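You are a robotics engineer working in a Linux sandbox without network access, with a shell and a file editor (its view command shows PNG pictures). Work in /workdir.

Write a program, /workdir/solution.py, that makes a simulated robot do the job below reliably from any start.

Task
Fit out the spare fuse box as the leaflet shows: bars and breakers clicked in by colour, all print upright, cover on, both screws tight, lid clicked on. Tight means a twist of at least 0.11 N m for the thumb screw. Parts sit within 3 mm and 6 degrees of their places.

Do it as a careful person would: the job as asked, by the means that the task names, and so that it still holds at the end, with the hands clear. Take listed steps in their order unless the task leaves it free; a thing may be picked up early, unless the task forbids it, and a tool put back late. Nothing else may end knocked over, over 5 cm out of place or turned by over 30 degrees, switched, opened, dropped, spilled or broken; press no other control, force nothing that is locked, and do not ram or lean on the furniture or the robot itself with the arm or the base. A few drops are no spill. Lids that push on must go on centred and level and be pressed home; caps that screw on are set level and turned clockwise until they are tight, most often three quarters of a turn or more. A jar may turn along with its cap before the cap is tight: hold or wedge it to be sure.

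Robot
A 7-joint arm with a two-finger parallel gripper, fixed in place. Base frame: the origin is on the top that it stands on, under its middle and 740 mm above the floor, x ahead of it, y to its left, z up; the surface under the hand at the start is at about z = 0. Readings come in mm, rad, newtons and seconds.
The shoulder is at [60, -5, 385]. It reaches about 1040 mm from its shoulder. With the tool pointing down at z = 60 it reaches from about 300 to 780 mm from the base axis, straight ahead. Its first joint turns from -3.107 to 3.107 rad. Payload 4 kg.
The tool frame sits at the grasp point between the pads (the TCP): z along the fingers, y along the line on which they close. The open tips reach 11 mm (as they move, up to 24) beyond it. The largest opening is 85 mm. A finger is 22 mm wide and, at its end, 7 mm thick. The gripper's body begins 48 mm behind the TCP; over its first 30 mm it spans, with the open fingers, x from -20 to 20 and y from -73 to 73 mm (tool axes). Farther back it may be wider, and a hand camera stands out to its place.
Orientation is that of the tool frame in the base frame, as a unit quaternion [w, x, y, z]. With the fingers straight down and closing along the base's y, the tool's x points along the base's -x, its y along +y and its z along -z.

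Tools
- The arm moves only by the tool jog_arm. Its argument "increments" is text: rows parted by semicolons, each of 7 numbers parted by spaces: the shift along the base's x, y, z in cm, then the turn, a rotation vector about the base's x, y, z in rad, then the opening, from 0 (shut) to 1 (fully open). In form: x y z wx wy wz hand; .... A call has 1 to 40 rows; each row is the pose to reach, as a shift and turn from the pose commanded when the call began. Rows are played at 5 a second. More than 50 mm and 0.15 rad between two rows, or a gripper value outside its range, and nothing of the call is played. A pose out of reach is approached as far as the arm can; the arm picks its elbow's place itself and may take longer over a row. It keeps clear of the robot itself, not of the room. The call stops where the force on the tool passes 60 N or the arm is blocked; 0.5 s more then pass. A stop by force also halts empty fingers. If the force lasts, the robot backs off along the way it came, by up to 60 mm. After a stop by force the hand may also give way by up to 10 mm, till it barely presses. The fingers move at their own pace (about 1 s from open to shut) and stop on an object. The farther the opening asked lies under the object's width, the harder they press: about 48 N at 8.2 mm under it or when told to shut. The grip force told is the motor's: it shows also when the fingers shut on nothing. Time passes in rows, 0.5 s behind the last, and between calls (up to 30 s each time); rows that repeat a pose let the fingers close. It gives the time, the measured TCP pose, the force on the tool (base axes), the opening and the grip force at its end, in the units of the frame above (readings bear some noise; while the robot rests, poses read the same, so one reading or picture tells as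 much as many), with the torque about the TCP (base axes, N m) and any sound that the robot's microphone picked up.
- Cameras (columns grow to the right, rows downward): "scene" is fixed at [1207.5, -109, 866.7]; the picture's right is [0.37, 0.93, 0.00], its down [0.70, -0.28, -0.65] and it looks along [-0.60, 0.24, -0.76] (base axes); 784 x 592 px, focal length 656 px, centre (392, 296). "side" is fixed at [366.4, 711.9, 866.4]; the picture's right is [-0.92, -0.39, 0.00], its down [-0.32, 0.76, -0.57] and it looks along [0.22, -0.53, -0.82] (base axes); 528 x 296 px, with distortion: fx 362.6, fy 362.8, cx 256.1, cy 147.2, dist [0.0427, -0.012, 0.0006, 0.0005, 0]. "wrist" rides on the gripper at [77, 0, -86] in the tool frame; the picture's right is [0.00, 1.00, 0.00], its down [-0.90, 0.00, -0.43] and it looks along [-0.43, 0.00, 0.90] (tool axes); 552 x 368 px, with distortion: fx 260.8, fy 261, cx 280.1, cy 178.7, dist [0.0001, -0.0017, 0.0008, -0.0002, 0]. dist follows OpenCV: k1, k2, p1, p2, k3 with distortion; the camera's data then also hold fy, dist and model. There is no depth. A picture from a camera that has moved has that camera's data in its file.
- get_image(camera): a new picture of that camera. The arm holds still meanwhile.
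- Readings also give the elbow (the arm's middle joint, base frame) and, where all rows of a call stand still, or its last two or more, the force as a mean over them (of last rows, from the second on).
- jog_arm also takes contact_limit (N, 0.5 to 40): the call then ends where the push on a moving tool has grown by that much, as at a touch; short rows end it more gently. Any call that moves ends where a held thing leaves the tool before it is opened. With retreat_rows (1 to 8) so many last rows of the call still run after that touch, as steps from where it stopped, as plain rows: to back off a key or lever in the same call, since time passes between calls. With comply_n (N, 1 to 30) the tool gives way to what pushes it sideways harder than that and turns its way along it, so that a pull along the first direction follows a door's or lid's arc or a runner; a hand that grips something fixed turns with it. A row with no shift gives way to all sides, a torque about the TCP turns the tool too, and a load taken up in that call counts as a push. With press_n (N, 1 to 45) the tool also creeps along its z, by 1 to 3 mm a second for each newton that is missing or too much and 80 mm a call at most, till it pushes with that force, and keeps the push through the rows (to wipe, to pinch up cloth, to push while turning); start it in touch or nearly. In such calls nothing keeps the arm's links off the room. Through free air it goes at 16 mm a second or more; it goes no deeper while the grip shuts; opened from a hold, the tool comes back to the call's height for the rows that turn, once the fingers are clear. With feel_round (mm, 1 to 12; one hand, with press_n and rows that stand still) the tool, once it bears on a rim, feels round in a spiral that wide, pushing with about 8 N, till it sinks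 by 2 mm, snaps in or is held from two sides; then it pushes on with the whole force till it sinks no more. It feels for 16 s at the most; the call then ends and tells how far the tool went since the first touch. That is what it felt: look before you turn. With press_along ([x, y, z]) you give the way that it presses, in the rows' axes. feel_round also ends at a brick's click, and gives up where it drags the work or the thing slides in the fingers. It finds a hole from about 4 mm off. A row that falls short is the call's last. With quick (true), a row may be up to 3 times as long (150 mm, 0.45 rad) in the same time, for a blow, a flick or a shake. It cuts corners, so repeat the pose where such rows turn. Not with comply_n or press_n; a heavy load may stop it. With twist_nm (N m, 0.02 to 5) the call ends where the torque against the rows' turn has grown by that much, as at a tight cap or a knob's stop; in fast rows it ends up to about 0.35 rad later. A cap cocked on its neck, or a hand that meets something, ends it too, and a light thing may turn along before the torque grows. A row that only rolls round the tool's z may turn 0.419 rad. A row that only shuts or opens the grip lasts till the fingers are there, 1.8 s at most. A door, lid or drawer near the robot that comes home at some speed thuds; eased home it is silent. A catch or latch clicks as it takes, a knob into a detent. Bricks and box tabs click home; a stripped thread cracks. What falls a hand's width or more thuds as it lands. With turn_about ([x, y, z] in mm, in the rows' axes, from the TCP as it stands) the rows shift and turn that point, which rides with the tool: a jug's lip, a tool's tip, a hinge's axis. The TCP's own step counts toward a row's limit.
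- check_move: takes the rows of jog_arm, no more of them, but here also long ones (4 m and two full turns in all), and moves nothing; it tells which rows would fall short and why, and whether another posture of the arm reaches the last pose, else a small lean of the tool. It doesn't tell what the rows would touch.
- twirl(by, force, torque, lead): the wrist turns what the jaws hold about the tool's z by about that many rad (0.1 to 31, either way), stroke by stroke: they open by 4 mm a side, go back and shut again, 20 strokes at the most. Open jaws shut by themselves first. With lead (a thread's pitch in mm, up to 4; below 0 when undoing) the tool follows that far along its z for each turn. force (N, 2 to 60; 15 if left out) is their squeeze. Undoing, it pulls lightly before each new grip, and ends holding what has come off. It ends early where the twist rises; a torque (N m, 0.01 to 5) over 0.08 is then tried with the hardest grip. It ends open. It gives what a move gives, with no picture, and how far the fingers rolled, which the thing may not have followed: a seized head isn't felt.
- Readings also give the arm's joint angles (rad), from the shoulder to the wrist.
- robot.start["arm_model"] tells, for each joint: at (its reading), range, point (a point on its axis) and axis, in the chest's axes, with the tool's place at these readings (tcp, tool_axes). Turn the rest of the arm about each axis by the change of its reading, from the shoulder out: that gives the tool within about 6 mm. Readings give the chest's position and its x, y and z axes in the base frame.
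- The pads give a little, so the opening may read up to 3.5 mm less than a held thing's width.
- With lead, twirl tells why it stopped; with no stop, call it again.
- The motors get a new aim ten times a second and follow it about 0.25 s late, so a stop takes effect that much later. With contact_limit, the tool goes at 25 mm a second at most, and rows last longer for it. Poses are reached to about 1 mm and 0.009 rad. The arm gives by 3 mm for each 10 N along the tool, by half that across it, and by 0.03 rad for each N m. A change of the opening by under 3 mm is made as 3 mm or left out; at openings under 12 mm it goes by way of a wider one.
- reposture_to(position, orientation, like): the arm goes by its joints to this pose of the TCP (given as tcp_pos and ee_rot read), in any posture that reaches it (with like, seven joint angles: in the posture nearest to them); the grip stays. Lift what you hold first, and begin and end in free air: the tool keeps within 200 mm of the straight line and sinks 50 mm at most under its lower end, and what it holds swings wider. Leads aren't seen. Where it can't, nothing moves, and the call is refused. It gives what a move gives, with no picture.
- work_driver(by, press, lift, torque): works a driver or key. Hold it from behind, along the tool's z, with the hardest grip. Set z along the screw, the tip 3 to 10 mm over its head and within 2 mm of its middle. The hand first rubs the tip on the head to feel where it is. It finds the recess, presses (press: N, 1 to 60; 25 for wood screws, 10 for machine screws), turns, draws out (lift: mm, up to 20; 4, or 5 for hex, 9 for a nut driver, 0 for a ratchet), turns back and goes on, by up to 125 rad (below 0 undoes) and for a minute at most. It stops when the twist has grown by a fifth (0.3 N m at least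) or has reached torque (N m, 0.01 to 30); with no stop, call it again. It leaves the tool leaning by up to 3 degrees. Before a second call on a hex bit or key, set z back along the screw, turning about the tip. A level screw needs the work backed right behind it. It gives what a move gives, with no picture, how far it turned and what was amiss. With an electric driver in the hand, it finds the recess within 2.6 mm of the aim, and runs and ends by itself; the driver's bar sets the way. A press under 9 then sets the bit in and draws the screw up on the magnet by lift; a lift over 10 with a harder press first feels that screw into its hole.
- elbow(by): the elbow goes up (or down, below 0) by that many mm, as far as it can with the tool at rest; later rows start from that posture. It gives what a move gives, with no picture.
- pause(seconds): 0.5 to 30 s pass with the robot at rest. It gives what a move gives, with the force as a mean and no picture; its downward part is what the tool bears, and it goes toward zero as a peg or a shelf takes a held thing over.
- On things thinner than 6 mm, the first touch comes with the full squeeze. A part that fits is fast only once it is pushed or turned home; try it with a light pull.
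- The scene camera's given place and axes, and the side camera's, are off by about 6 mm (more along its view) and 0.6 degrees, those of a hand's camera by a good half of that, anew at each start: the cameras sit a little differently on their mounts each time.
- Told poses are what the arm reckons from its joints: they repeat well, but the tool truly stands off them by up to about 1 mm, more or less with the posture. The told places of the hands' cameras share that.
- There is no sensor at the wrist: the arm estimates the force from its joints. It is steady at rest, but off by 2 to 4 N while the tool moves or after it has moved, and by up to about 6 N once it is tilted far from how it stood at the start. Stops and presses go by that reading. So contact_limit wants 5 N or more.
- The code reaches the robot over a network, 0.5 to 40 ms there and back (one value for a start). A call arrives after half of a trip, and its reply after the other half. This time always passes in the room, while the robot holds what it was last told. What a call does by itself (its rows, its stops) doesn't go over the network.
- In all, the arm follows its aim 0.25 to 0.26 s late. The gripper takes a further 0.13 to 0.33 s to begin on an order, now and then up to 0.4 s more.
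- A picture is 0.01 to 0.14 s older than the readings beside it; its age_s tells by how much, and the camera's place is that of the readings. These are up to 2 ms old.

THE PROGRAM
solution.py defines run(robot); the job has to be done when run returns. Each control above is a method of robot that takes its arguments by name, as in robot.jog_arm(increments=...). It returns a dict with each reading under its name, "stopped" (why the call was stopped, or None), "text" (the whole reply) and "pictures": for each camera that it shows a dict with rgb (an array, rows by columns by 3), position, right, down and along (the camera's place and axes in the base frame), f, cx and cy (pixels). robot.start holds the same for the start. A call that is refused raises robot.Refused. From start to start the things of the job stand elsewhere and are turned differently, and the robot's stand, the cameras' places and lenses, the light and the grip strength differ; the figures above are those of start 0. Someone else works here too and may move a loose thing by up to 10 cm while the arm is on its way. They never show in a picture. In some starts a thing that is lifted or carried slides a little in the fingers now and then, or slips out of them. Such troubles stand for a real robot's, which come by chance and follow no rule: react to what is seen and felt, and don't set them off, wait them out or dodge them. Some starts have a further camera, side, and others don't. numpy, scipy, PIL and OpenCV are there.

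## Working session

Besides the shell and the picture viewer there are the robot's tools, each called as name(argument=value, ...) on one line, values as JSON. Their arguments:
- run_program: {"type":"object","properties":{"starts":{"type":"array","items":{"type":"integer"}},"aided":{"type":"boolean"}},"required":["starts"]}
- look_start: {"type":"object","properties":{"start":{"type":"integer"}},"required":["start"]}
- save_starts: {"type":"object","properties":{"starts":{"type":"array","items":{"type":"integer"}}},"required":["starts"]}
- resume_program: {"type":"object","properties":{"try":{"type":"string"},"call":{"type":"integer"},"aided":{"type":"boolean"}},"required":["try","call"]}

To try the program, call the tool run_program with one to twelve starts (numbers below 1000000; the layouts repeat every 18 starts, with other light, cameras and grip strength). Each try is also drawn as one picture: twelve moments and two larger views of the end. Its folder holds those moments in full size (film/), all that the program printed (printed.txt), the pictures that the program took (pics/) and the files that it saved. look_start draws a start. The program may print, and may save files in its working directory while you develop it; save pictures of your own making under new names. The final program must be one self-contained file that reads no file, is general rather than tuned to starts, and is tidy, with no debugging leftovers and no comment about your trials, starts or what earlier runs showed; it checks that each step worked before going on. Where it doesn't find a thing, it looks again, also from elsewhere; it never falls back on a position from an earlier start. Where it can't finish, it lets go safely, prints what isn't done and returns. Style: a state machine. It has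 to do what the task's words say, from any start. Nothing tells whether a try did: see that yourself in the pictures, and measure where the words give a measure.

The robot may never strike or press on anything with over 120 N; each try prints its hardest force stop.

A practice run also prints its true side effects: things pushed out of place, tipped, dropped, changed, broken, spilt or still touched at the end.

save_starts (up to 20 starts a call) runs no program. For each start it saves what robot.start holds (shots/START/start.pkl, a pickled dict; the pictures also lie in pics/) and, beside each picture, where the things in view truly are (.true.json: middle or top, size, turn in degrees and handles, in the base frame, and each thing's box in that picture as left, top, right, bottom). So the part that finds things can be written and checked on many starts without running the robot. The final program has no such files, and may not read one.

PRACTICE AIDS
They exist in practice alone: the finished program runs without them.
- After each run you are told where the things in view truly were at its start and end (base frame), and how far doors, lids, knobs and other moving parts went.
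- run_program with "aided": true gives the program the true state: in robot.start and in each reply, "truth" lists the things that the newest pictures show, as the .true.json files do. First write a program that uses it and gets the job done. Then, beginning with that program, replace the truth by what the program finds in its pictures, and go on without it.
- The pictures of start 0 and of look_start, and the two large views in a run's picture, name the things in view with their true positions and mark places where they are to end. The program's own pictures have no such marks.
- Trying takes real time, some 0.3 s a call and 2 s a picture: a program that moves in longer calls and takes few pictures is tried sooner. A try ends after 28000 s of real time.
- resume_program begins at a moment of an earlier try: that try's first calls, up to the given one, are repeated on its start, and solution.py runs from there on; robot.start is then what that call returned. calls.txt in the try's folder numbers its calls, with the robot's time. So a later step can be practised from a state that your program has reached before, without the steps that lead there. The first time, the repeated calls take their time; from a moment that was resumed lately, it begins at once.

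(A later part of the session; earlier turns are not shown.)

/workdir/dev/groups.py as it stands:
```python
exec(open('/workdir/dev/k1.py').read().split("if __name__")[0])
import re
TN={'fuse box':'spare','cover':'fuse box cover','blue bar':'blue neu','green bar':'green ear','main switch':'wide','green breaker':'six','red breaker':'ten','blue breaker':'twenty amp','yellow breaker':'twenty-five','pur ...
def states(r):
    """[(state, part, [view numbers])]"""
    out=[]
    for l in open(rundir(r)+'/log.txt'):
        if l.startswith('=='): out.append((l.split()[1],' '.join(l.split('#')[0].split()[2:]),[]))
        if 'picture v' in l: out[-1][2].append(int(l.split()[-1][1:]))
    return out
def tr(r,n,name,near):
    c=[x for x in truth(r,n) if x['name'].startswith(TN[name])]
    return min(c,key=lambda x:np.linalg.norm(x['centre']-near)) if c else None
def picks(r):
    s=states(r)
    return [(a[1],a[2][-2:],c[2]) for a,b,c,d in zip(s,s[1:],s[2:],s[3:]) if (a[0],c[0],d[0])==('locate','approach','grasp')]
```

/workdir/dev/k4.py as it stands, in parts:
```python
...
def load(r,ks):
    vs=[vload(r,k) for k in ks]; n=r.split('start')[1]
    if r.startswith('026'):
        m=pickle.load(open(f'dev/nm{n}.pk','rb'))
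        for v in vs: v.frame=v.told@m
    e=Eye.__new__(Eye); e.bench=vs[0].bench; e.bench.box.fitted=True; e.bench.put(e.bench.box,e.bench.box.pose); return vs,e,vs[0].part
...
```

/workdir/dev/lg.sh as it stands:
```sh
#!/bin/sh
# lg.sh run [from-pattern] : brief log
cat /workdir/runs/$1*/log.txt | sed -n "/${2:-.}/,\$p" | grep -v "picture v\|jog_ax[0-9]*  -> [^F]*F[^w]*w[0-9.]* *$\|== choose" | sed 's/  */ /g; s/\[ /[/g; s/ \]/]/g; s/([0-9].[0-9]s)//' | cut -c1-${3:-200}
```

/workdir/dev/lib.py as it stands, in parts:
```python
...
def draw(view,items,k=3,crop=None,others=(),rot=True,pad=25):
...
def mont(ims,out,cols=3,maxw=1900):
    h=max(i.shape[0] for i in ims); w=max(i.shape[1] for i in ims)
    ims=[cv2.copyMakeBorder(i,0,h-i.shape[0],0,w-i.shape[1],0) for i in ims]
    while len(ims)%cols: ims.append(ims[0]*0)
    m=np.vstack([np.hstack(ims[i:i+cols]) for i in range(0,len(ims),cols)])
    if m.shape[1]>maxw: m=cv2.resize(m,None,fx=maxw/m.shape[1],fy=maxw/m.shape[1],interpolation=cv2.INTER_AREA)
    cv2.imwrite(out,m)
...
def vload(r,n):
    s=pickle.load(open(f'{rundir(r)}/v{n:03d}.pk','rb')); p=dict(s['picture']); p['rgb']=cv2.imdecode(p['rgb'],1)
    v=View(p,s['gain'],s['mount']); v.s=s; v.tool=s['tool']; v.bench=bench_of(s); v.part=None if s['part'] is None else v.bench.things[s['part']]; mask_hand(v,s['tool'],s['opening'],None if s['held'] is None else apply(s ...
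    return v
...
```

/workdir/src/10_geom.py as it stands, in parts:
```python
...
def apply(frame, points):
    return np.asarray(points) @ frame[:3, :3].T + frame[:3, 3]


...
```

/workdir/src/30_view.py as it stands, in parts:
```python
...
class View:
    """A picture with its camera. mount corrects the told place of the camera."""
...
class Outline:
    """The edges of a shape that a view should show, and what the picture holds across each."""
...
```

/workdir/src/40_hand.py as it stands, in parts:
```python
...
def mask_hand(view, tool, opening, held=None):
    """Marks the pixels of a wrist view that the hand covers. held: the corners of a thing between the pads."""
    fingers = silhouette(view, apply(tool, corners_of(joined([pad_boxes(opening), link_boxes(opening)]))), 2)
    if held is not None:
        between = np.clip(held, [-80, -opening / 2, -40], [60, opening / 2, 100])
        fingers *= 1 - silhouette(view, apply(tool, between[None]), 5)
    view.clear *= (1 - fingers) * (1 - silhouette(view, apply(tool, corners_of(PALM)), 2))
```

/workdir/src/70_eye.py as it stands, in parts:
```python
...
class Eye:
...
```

run_program(starts=[5,7,8,11,12,13,15,16], aided=true)

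```text
start 5: the program ran to its end; ended at 1144 s after 454 calls; force stops 0; side effects: none; picture: runs/027_start5/film.png
truly, at the start (base frame, mm): spare fuse box middle [615.0, 21.0, 39.0], turned 135.0 degrees; fuse box cover middle [884.0, -120.0, 36.0], turned 135.0 degrees; blue neutral bar middle [754.0, 125.0, 16.0], turned -1.0 degrees; green earth bar middle [671.0, 148.0, 16.0], turned -19.0 degrees; wide main switch module middle [562.0, 258.0, 48.0], turned 135.0 degrees; six amp breaker middle [391.0, 271.0, 48.0], turned 135.0 degrees; ten amp breaker middle [486.0, 175.0, 48.0], turned 135.0 degrees; twenty amp breaker middle [506.0, 315.0, 48.0], turned 135.0 degrees; twenty-five amp breaker middle [439.0, 223.0, 48.0], turned 135.0 degrees; thirty-two amp breaker middle [458.0, 362.0, 48.0], turned 135.0 degrees; thumb screw middle [331.0, 75.0, 10.0], turned 31.0 degrees; thumb screw middle [379.0, 156.0, 27.0], turned 135.0 degrees; smoked lid middle [771.0, -205.0, 20.0], turned 135.0 degrees; fuse box leaflet middle [470.0, -171.0, 133.0], turned 136.0 degrees; fuse box board middle [640.0, 46.0, 13.0], turned 135.0 degrees
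truly, at the end (base frame, mm): spare fuse box middle [616.0, 21.0, 39.0], turned 135.0 degrees; fuse box cover middle [616.0, 22.0, 58.0], turned 135.0 degrees; blue neutral bar middle [605.0, -46.0, 42.0], turned -44.0 degrees; green earth bar middle [549.0, 11.0, 42.0], turned 135.0 degrees; wide main switch module middle [648.0, -10.0, 56.0], turned 135.0 degrees; six amp breaker middle [629.0, 9.0, 56.0], turned 136.0 degrees; ten amp breaker middle [616.0, 21.0, 56.0], turned 135.0 degrees; twenty amp breaker middle [603.0, 34.0, 56.0], turned 135.0 degrees; twenty-five amp breaker middle [590.0, 47.0, 56.0], turned 135.0 degrees; thirty-two amp breaker middle [578.0, 60.0, 56.0], turned 135.0 degrees; thumb screw middle [690.0, -53.0, 72.0], turned -158.0 degrees; thumb screw middle [541.0, 96.0, 72.0], turned -33.0 degrees; smoked lid middle [616.0, 22.0, 89.0], turned 135.0 degrees; fuse box board middle [640.0, 46.0, 13.0], turned 135.0 degrees; fuse box leaflet middle [470.0, -171.0, 133.0], turned 136.0 degrees
The fuse box is fitted out.

start 7: the program ran to its end; ended at 1549 s after 649 calls; force stops 0; side effects: none; picture: runs/027_start7/film.png
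truly, at the start (base frame, mm): spare fuse box middle [544.0, 21.0, 39.0], turned 135.0 degrees; fuse box cover middle [813.0, -120.0, 36.0], turned 135.0 degrees; blue neutral bar middle [671.0, 118.0, 16.0], turned -122.0 degrees; green earth bar middle [644.0, 193.0, 15.0], turned 50.0 degrees; wide main switch module middle [335.0, 422.0, 26.0], turned 135.0 degrees; six amp breaker middle [320.0, 271.0, 48.0], turned 135.0 degrees; ten amp breaker middle [416.0, 175.0, 48.0], turned 135.0 degrees; twenty amp breaker middle [435.0, 315.0, 48.0], turned 135.0 degrees; twenty-five amp breaker middle [368.0, 223.0, 48.0], turned 135.0 degrees; thirty-two amp breaker middle [387.0, 362.0, 48.0], turned 135.0 degrees; thumb screw middle [411.0, 115.0, 20.0], turned 78.0 degrees; thumb screw middle [308.0, 156.0, 27.0], turned 135.0 degrees; smoked lid middle [700.0, -249.0, 20.0], turned 103.0 degrees; fuse box board middle [569.0, 46.0, 13.0], turned 135.0 degrees; fuse box leaflet middle [347.0, -169.0, 133.0], turned 137.0 degrees
truly, at the end (base frame, mm): spare fuse box middle [545.0, 22.0, 39.0], turned 135.0 degrees; fuse box cover middle [545.0, 23.0, 58.0], turned 135.0 degrees; blue neutral bar middle [534.0, -45.0, 42.0], turned -46.0 degrees; green earth bar middle [478.0, 11.0, 42.0], turned 135.0 degrees; wide main switch module middle [577.0, -10.0, 56.0], turned 135.0 degrees; six amp breaker middle [558.0, 9.0, 56.0], turned 135.0 degrees; ten amp breaker middle [545.0, 22.0, 56.0], turned 135.0 degrees; twenty amp breaker middle [532.0, 35.0, 56.0], turned 135.0 degrees; twenty-five amp breaker middle [520.0, 47.0, 56.0], turned 135.0 degrees; thirty-two amp breaker middle [507.0, 60.0, 56.0], turned 135.0 degrees; thumb screw middle [471.0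, 96.0, 72.0], turned 44.0 degrees; thumb screw middle [619.0, -53.0, 72.0], turned 51.0 degrees; smoked lid middle [545.0, 23.0, 89.0], turned -45.0 degrees; fuse box board middle [569.0, 46.0, 13.0], turned 135.0 degrees; fuse box leaflet middle [347.0, -169.0, 133.0], turned 137.0 degrees
blue bar: it has left the fingers
main switch: something has been moved near its spot
yellow breaker: it has left the fingers
right screw: it is not where it was
right screw: it is not where it was
right screw: it is not where it was
lid: it has left the fingers
The fuse box is fitted out.

start 8: the program ran to its end; ended at 1038 s after 570 calls; force stops 0; side effects: none; picture: runs/027_start8/film.png
truly, at the start (base frame, mm): spare fuse box middle [544.0, 21.0, 39.0], turned 135.0 degrees; fuse box cover middle [813.0, -120.0, 36.0], turned 135.0 degrees; blue neutral bar middle [682.0, 114.0, 16.0], turned -6.0 degrees; green earth bar middle [601.0, 201.0, 16.0], turned 104.0 degrees; wide main switch module middle [544.0, 249.0, 28.0], turned -1.0 degrees; six amp breaker middle [320.0, 271.0, 48.0], turned 135.0 degrees; ten amp breaker middle [416.0, 175.0, 48.0], turned 135.0 degrees; twenty amp breaker middle [435.0, 315.0, 48.0], turned 135.0 degrees; twenty-five amp breaker middle [368.0, 223.0, 48.0], turned 135.0 degrees; thirty-two amp breaker middle [387.0, 362.0, 48.0], turned 135.0 degrees; thumb screw middle [321.0, 101.0, 20.0], turned -46.0 degrees; thumb screw middle [281.0, 98.0, 10.0], turned 117.0 degrees; smoked lid middle [700.0, -205.0, 20.0], turned 135.0 degrees; fuse box leaflet middle [395.0, -174.0, 133.0], turned 137.0 degrees; fuse box board middle [569.0, 46.0, 13.0], turned 135.0 degrees
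truly, at the end (base frame, mm): spare fuse box middle [545.0, 21.0, 39.0], turned 135.0 degrees; fuse box cover middle [546.0, 22.0, 58.0], turned 135.0 degrees; blue neutral bar middle [535.0, -46.0, 42.0], turned -45.0 degrees; green earth bar middle [478.0, 11.0, 42.0], turned 135.0 degrees; wide main switch module middle [577.0, -11.0, 56.0], turned 135.0 degrees; six amp breaker middle [558.0, 9.0, 56.0], turned 135.0 degrees; ten amp breaker middle [545.0, 21.0, 56.0], turned 135.0 degrees; twenty amp breaker middle [533.0, 34.0, 56.0], turned 135.0 degrees; twenty-five amp breaker middle [520.0, 47.0, 56.0], turned 135.0 degrees; thirty-two amp breaker middle [507.0, 59.0, 56.0], turned 135.0 degrees; thumb screw middle [320.0, 100.0, 20.0], turned -141.0 degrees; thumb screw middle [620.0, -53.0, 77.0], turned -105.0 degrees; smoked lid middle [700.0, -205.0, 20.0], turned 135.0 degrees
main switch: something has been moved near its spot
right screw: it is not where it was
right screw: it is not where it was
right screw: it is not where it was
right screw: it is not where it was
right screw: it is not where it was
right screw: no grip can be had
right screw: it is not where it was
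right screw: it is not where it was
right screw: it is not where it was
right screw: it is not where it was
right screw: no grip can be had
Not done: right screw not fitted, lid not fitted, left screw not tight, right screw not tight

start 11: the program ran to its end; ended at 663 s after 265 calls; force stops 0; side effects: none; picture: runs/027_start11/film.png
truly, at the start (base frame, mm): spare fuse box middle [544.0, 21.0, 39.0], turned 135.0 degrees; fuse box cover middle [813.0, -120.0, 36.0], turned 135.0 degrees; blue neutral bar middle [658.0, 93.0, 16.0], turned -130.0 degrees; green earth bar middle [518.0, 232.0, 16.0], turned -105.0 degrees; wide main switch module middle [326.0, 371.0, 28.0], turned 132.0 degrees; six amp breaker middle [320.0, 271.0, 48.0], turned 135.0 degrees; ten amp breaker middle [416.0, 175.0, 48.0], turned 135.0 degrees; twenty amp breaker middle [435.0, 315.0, 48.0], turned 135.0 degrees; twenty-five amp breaker middle [368.0, 223.0, 48.0], turned 135.0 degrees; thirty-two amp breaker middle [387.0, 362.0, 48.0], turned 135.0 degrees; thumb screw middle [353.0, 87.0, 20.0], turned -11.0 degrees; thumb screw middle [235.0, 70.0, 10.0], turned 20.0 degrees; smoked lid middle [700.0, -205.0, 20.0], turned 135.0 degrees; fuse box board middle [569.0, 46.0, 13.0], turned 135.0 degrees
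truly, at the end (base frame, mm): spare fuse box middle [545.0, 21.0, 39.0], turned 135.0 degrees; fuse box cover middle [813.0, -120.0, 36.0], turned 135.0 degrees; blue neutral bar middle [534.0, -46.0, 42.0], turned 135.0 degrees; green earth bar middle [477.0, 11.0, 42.0], turned -45.0 degrees; wide main switch module middle [326.0, 371.0, 28.0], turned 132.0 degrees; six amp breaker middle [320.0, 271.0, 48.0], turned 135.0 degrees; ten amp breaker middle [416.0, 175.0, 48.0], turned 135.0 degrees; twenty amp breaker middle [435.0, 315.0, 48.0], turned 135.0 degrees; twenty-five amp breaker middle [368.0, 223.0, 48.0], turned 135.0 degrees; thirty-two amp breaker middle [387.0, 362.0, 48.0], turned 135.0 degrees; thumb screw middle [353.0, 87.0, 20.0], turned 81.0 degrees; thumb screw middle [235.0, 70.0, 10.0], turned 20.0 degrees; smoked lid middle [700.0, -205.0, 20.0], turned 135.0 degrees
main switch: no grip can be had
main switch: no grip can be had
main switch: no grip can be had
main switch: no grip can be had
main switch: no grip can be had
main switch: no grip can be had
main switch: no grip can be had
main switch: no grip can be had
main switch: no grip can be had
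main switch: no grip can be had
main switch: no grip can be had
Not done: main switch not fitted, green breaker not fitted, red breaker not fitted, blue breaker not fitted, yellow breaker not fitted, purple breaker not fitted, cover not fitted, left screw not fitted, right screw not fitted, lid not fitted, left screw not tight, right screw not tight

start 12: the program ran to its end; ended at 1451 s after 630 calls; force stops 0; side effects: none; picture: runs/027_start12/film.png
truly, at the start (base frame, mm): spare fuse box middle [544.0, 21.0, 39.0], turned 135.0 degrees; fuse box cover middle [813.0, -120.0, 36.0], turned 135.0 degrees; blue neutral bar middle [710.0, 121.0, 16.0], turned 152.0 degrees; green earth bar middle [573.0, 166.0, 16.0], turned 153.0 degrees; wide main switch module middle [504.0, 235.0, 28.0], turned -127.0 degrees; six amp breaker middle [320.0, 271.0, 48.0], turned 135.0 degrees; ten amp breaker middle [416.0, 175.0, 48.0], turned 135.0 degrees; twenty amp breaker middle [435.0, 315.0, 48.0], turned 135.0 degrees; twenty-five amp breaker middle [368.0, 223.0, 48.0], turned 135.0 degrees; thirty-two amp breaker middle [387.0, 362.0, 48.0], turned 135.0 degrees; thumb screw middle [339.0, 125.0, 27.0], turned 135.0 degrees; thumb screw middle [308.0, 156.0, 27.0], turned 135.0 degrees; smoked lid middle [646.0, -196.0, 20.0], turned 137.0 degrees; fuse box board middle [569.0, 46.0, 13.0], turned 135.0 degrees; fuse box leaflet middle [436.0, -205.0, 133.0], turned 135.0 degrees
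truly, at the end (base frame, mm): spare fuse box middle [545.0, 21.0, 39.0], turned 135.0 degrees; fuse box cover middle [546.0, 22.0, 58.0], turned 135.0 degrees; blue neutral bar middle [534.0, -46.0, 42.0], turned -45.0 degrees; green earth bar middle [478.0, 11.0, 42.0], turned -45.0 degrees; wide main switch module middle [577.0, -10.0, 56.0], turned 135.0 degrees; six amp breaker middle [558.0, 9.0, 56.0], turned 135.0 degrees; ten amp breaker middle [545.0, 21.0, 56.0], turned 135.0 degrees; twenty amp breaker middle [532.0, 34.0, 56.0], turned 135.0 degrees; twenty-five amp breaker middle [520.0, 47.0, 56.0], turned 135.0 degrees; thirty-two amp breaker middle [507.0, 60.0, 56.0], turned 135.0 degrees; thumb screw middle [471.0, 96.0, 72.0], turned 118.0 degrees; thumb screw middle [619.0, -53.0, 72.0], turned -57.0 degrees; smoked lid middle [546.0, 22.0, 89.0], turned 135.0 degrees; fuse box board middle [569.0, 46.0, 13.0], turned 135.0 degrees; fuse box leaflet middle [436.0, -205.0, 133.0], turned 135.0 degrees
green bar: something has been moved near its spot
main switch: something has been moved near its spot
left screw: it is not where it was
right screw: it is not where it was
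right screw: it is not where it was
right screw: it is not where it was
right screw: it is not where it was
right screw: it is not where it was
The fuse box is fitted out.

start 13: the program ran to its end; ended at 1212 s after 513 calls; force stops 0; side effects: none; picture: runs/027_start13/film.png
truly, at the start (base frame, mm): spare fuse box middle [580.0, 57.0, 39.0], turned 135.0 degrees; fuse box cover middle [849.0, -85.0, 36.0], turned 135.0 degrees; blue neutral bar middle [723.0, 145.0, 16.0], turned 79.0 degrees; green earth bar middle [616.0, 178.0, 16.0], turned -61.0 degrees; wide main switch module middle [570.0, 278.0, 28.0], turned 20.0 degrees; six amp breaker middle [356.0, 306.0, 48.0], turned 135.0 degrees; ten amp breaker middle [451.0, 211.0, 48.0], turned 135.0 degrees; twenty amp breaker middle [470.0, 350.0, 48.0], turned 135.0 degrees; twenty-five amp breaker middle [404.0, 258.0, 48.0], turned 135.0 degrees; thirty-two amp breaker middle [423.0, 397.0, 48.0], turned 135.0 degrees; thumb screw middle [444.0, 137.0, 20.0], turned -46.0 degrees; thumb screw middle [344.0, 191.0, 27.0], turned 135.0 degrees; smoked lid middle [735.0, -170.0, 20.0], turned 135.0 degrees; fuse box board middle [605.0, 81.0, 13.0], turned 135.0 degrees; fuse box leaflet middle [380.0, -132.0, 133.0], turned 143.0 degrees
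truly, at the end (base frame, mm): spare fuse box middle [581.0, 57.0, 39.0], turned 135.0 degrees; fuse box cover middle [581.0, 56.0, 58.0], turned 135.0 degrees; blue neutral bar middle [570.0, -11.0, 42.0], turned 135.0 degrees; green earth bar middle [514.0, 46.0, 42.0], turned -45.0 degrees; wide main switch module middle [613.0, 25.0, 56.0], turned 135.0 degrees; six amp breaker middle [594.0, 44.0, 56.0], turned 135.0 degrees; ten amp breaker middle [581.0, 57.0, 56.0], turned 135.0 degrees; twenty amp breaker middle [568.0, 69.0, 56.0], turned 135.0 degrees; twenty-five amp breaker middle [556.0, 82.0, 56.0], turned 135.0 degrees; thirty-two amp breaker middle [543.0, 95.0, 56.0], turned 135.0 degrees; thumb screw middle [655.0, -18.0, 72.0], turned -97.0 degrees; thumb screw middle [507.0, 131.0, 72.0], turned 6.0 degrees; smoked lid middle [581.0, 56.0, 89.0], turned 135.0 degrees; fuse box board middle [605.0, 81.0, 13.0], turned 135.0 degrees; fuse box leaflet middle [380.0, -132.0, 133.0], turned 143.0 degrees
green bar: it is not where it was
The fuse box is fitted out.

start 15: the program ran to its end; ended at 1284 s after 545 calls; force stops 0; side effects: none; picture: runs/027_start15/film.png
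truly, at the start (base frame, mm): spare fuse box middle [544.0, 92.0, 39.0], turned 135.0 degrees; fuse box cover middle [813.0, -49.0, 36.0], turned 135.0 degrees; blue neutral bar middle [722.0, 129.0, 16.0], turned -132.0 degrees; green earth bar middle [601.0, 231.0, 16.0], turned -88.0 degrees; wide main switch module middle [513.0, 315.0, 28.0], turned -112.0 degrees; six amp breaker middle [320.0, 342.0, 48.0], turned 135.0 degrees; ten amp breaker middle [416.0, 246.0, 48.0], turned 135.0 degrees; twenty amp breaker middle [435.0, 385.0, 48.0], turned 135.0 degrees; twenty-five amp breaker middle [368.0, 293.0, 48.0], turned 135.0 degrees; thirty-two amp breaker middle [387.0, 433.0, 48.0], turned 135.0 degrees; thumb screw middle [337.0, 160.0, 20.0], turned 137.0 degrees; thumb screw middle [263.0, 163.0, 10.0], turned -133.0 degrees; smoked lid middle [736.0, -210.0, 20.0], turned 126.0 degrees; fuse box board middle [569.0, 117.0, 13.0], turned 135.0 degrees; fuse box leaflet middle [374.0, -118.0, 133.0], turned 141.0 degrees
truly, at the end (base frame, mm): spare fuse box middle [545.0, 92.0, 39.0], turned 135.0 degrees; fuse box cover middle [545.0, 92.0, 58.0], turned 135.0 degrees; blue neutral bar middle [534.0, 25.0, 42.0], turned -45.0 degrees; green earth bar middle [478.0, 81.0, 42.0], turned -45.0 degrees; wide main switch module middle [577.0, 60.0, 56.0], turned 135.0 degrees; six amp breaker middle [557.0, 79.0, 56.0], turned 135.0 degrees; ten amp breaker middle [545.0, 92.0, 56.0], turned 135.0 degrees; twenty amp breaker middle [532.0, 105.0, 56.0], turned 135.0 degrees; twenty-five amp breaker middle [519.0, 117.0, 56.0], turned 135.0 degrees; thirty-two amp breaker middle [507.0, 130.0, 56.0], turned 135.0 degrees; thumb screw middle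 [471.0, 166.0, 72.0], turned 82.0 degrees; thumb screw middle [619.0, 18.0, 72.0], turned 106.0 degrees; smoked lid middle [545.0, 92.0, 89.0], turned 135.0 degrees; fuse box board middle [569.0, 117.0, 13.0], turned 135.0 degrees; fuse box leaflet middle [374.0, -118.0, 133.0], turned 141.0 degrees
main switch: it is not where it was
main switch: something has been moved near its spot
The fuse box is fitted out.

start 16: the program ran to its end; ended at 1311 s after 539 calls; force stops 0; side effects: none; picture: runs/027_start16/film.png
truly, at the start (base frame, mm): spare fuse box middle [544.0, 21.0, 39.0], turned 135.0 degrees; fuse box cover middle [813.0, -120.0, 36.0], turned 135.0 degrees; blue neutral bar middle [732.0, 46.0, 22.0], turned 135.0 degrees; green earth bar middle [583.0, 170.0, 16.0], turned -124.0 degrees; wide main switch module middle [251.0, 321.0, 28.0], turned 135.0 degrees; six amp breaker middle [320.0, 271.0, 48.0], turned 135.0 degrees; ten amp breaker middle [416.0, 175.0, 48.0], turned 135.0 degrees; twenty amp breaker middle [435.0, 315.0, 48.0], turned 135.0 degrees; twenty-five amp breaker middle [368.0, 223.0, 48.0], turned 135.0 degrees; thirty-two amp breaker middle [387.0, 362.0, 48.0], turned 135.0 degrees; thumb screw middle [373.0, 105.0, 20.0], turned -153.0 degrees; thumb screw middle [285.0, 129.0, 20.0], turned -91.0 degrees; smoked lid middle [755.0, -278.0, 20.0], turned 144.0 degrees; fuse box board middle [569.0, 46.0, 13.0], turned 135.0 degrees; fuse box leaflet middle [371.0, -142.0, 133.0], turned 132.0 degrees
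truly, at the end (base frame, mm): spare fuse box middle [545.0, 21.0, 39.0], turned 135.0 degrees; fuse box cover middle [545.0, 22.0, 58.0], turned 135.0 degrees; blue neutral bar middle [534.0, -46.0, 42.0], turned -45.0 degrees; green earth bar middle [478.0, 11.0, 42.0], turned -45.0 degrees; wide main switch module middle [577.0, -10.0, 56.0], turned 135.0 degrees; six amp breaker middle [558.0, 9.0, 56.0], turned 135.0 degrees; ten amp breaker middle [545.0, 21.0, 56.0], turned 135.0 degrees; twenty amp breaker middle [532.0, 34.0, 56.0], turned 135.0 degrees; twenty-five amp breaker middle [519.0, 47.0, 56.0], turned 135.0 degrees; thirty-two amp breaker middle [507.0, 60.0, 56.0], turned 134.0 degrees; thumb screw middle [471.0, 96.0, 72.0], turned -18.0 degrees; thumb screw middle [619.0, -53.0, 72.0], turned -108.0 degrees; smoked lid middle [545.0, 22.0, 89.0], turned 135.0 degrees; fuse box board middle [569.0, 46.0, 13.0], turned 135.0 degrees; fuse box leaflet middle [371.0, -142.0, 133.0], turned 132.0 degrees
blue bar: it has left the fingers
right screw: it is not where it was
right screw: it is not where it was
right screw: it is not where it was
The fuse box is fitted out.
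```

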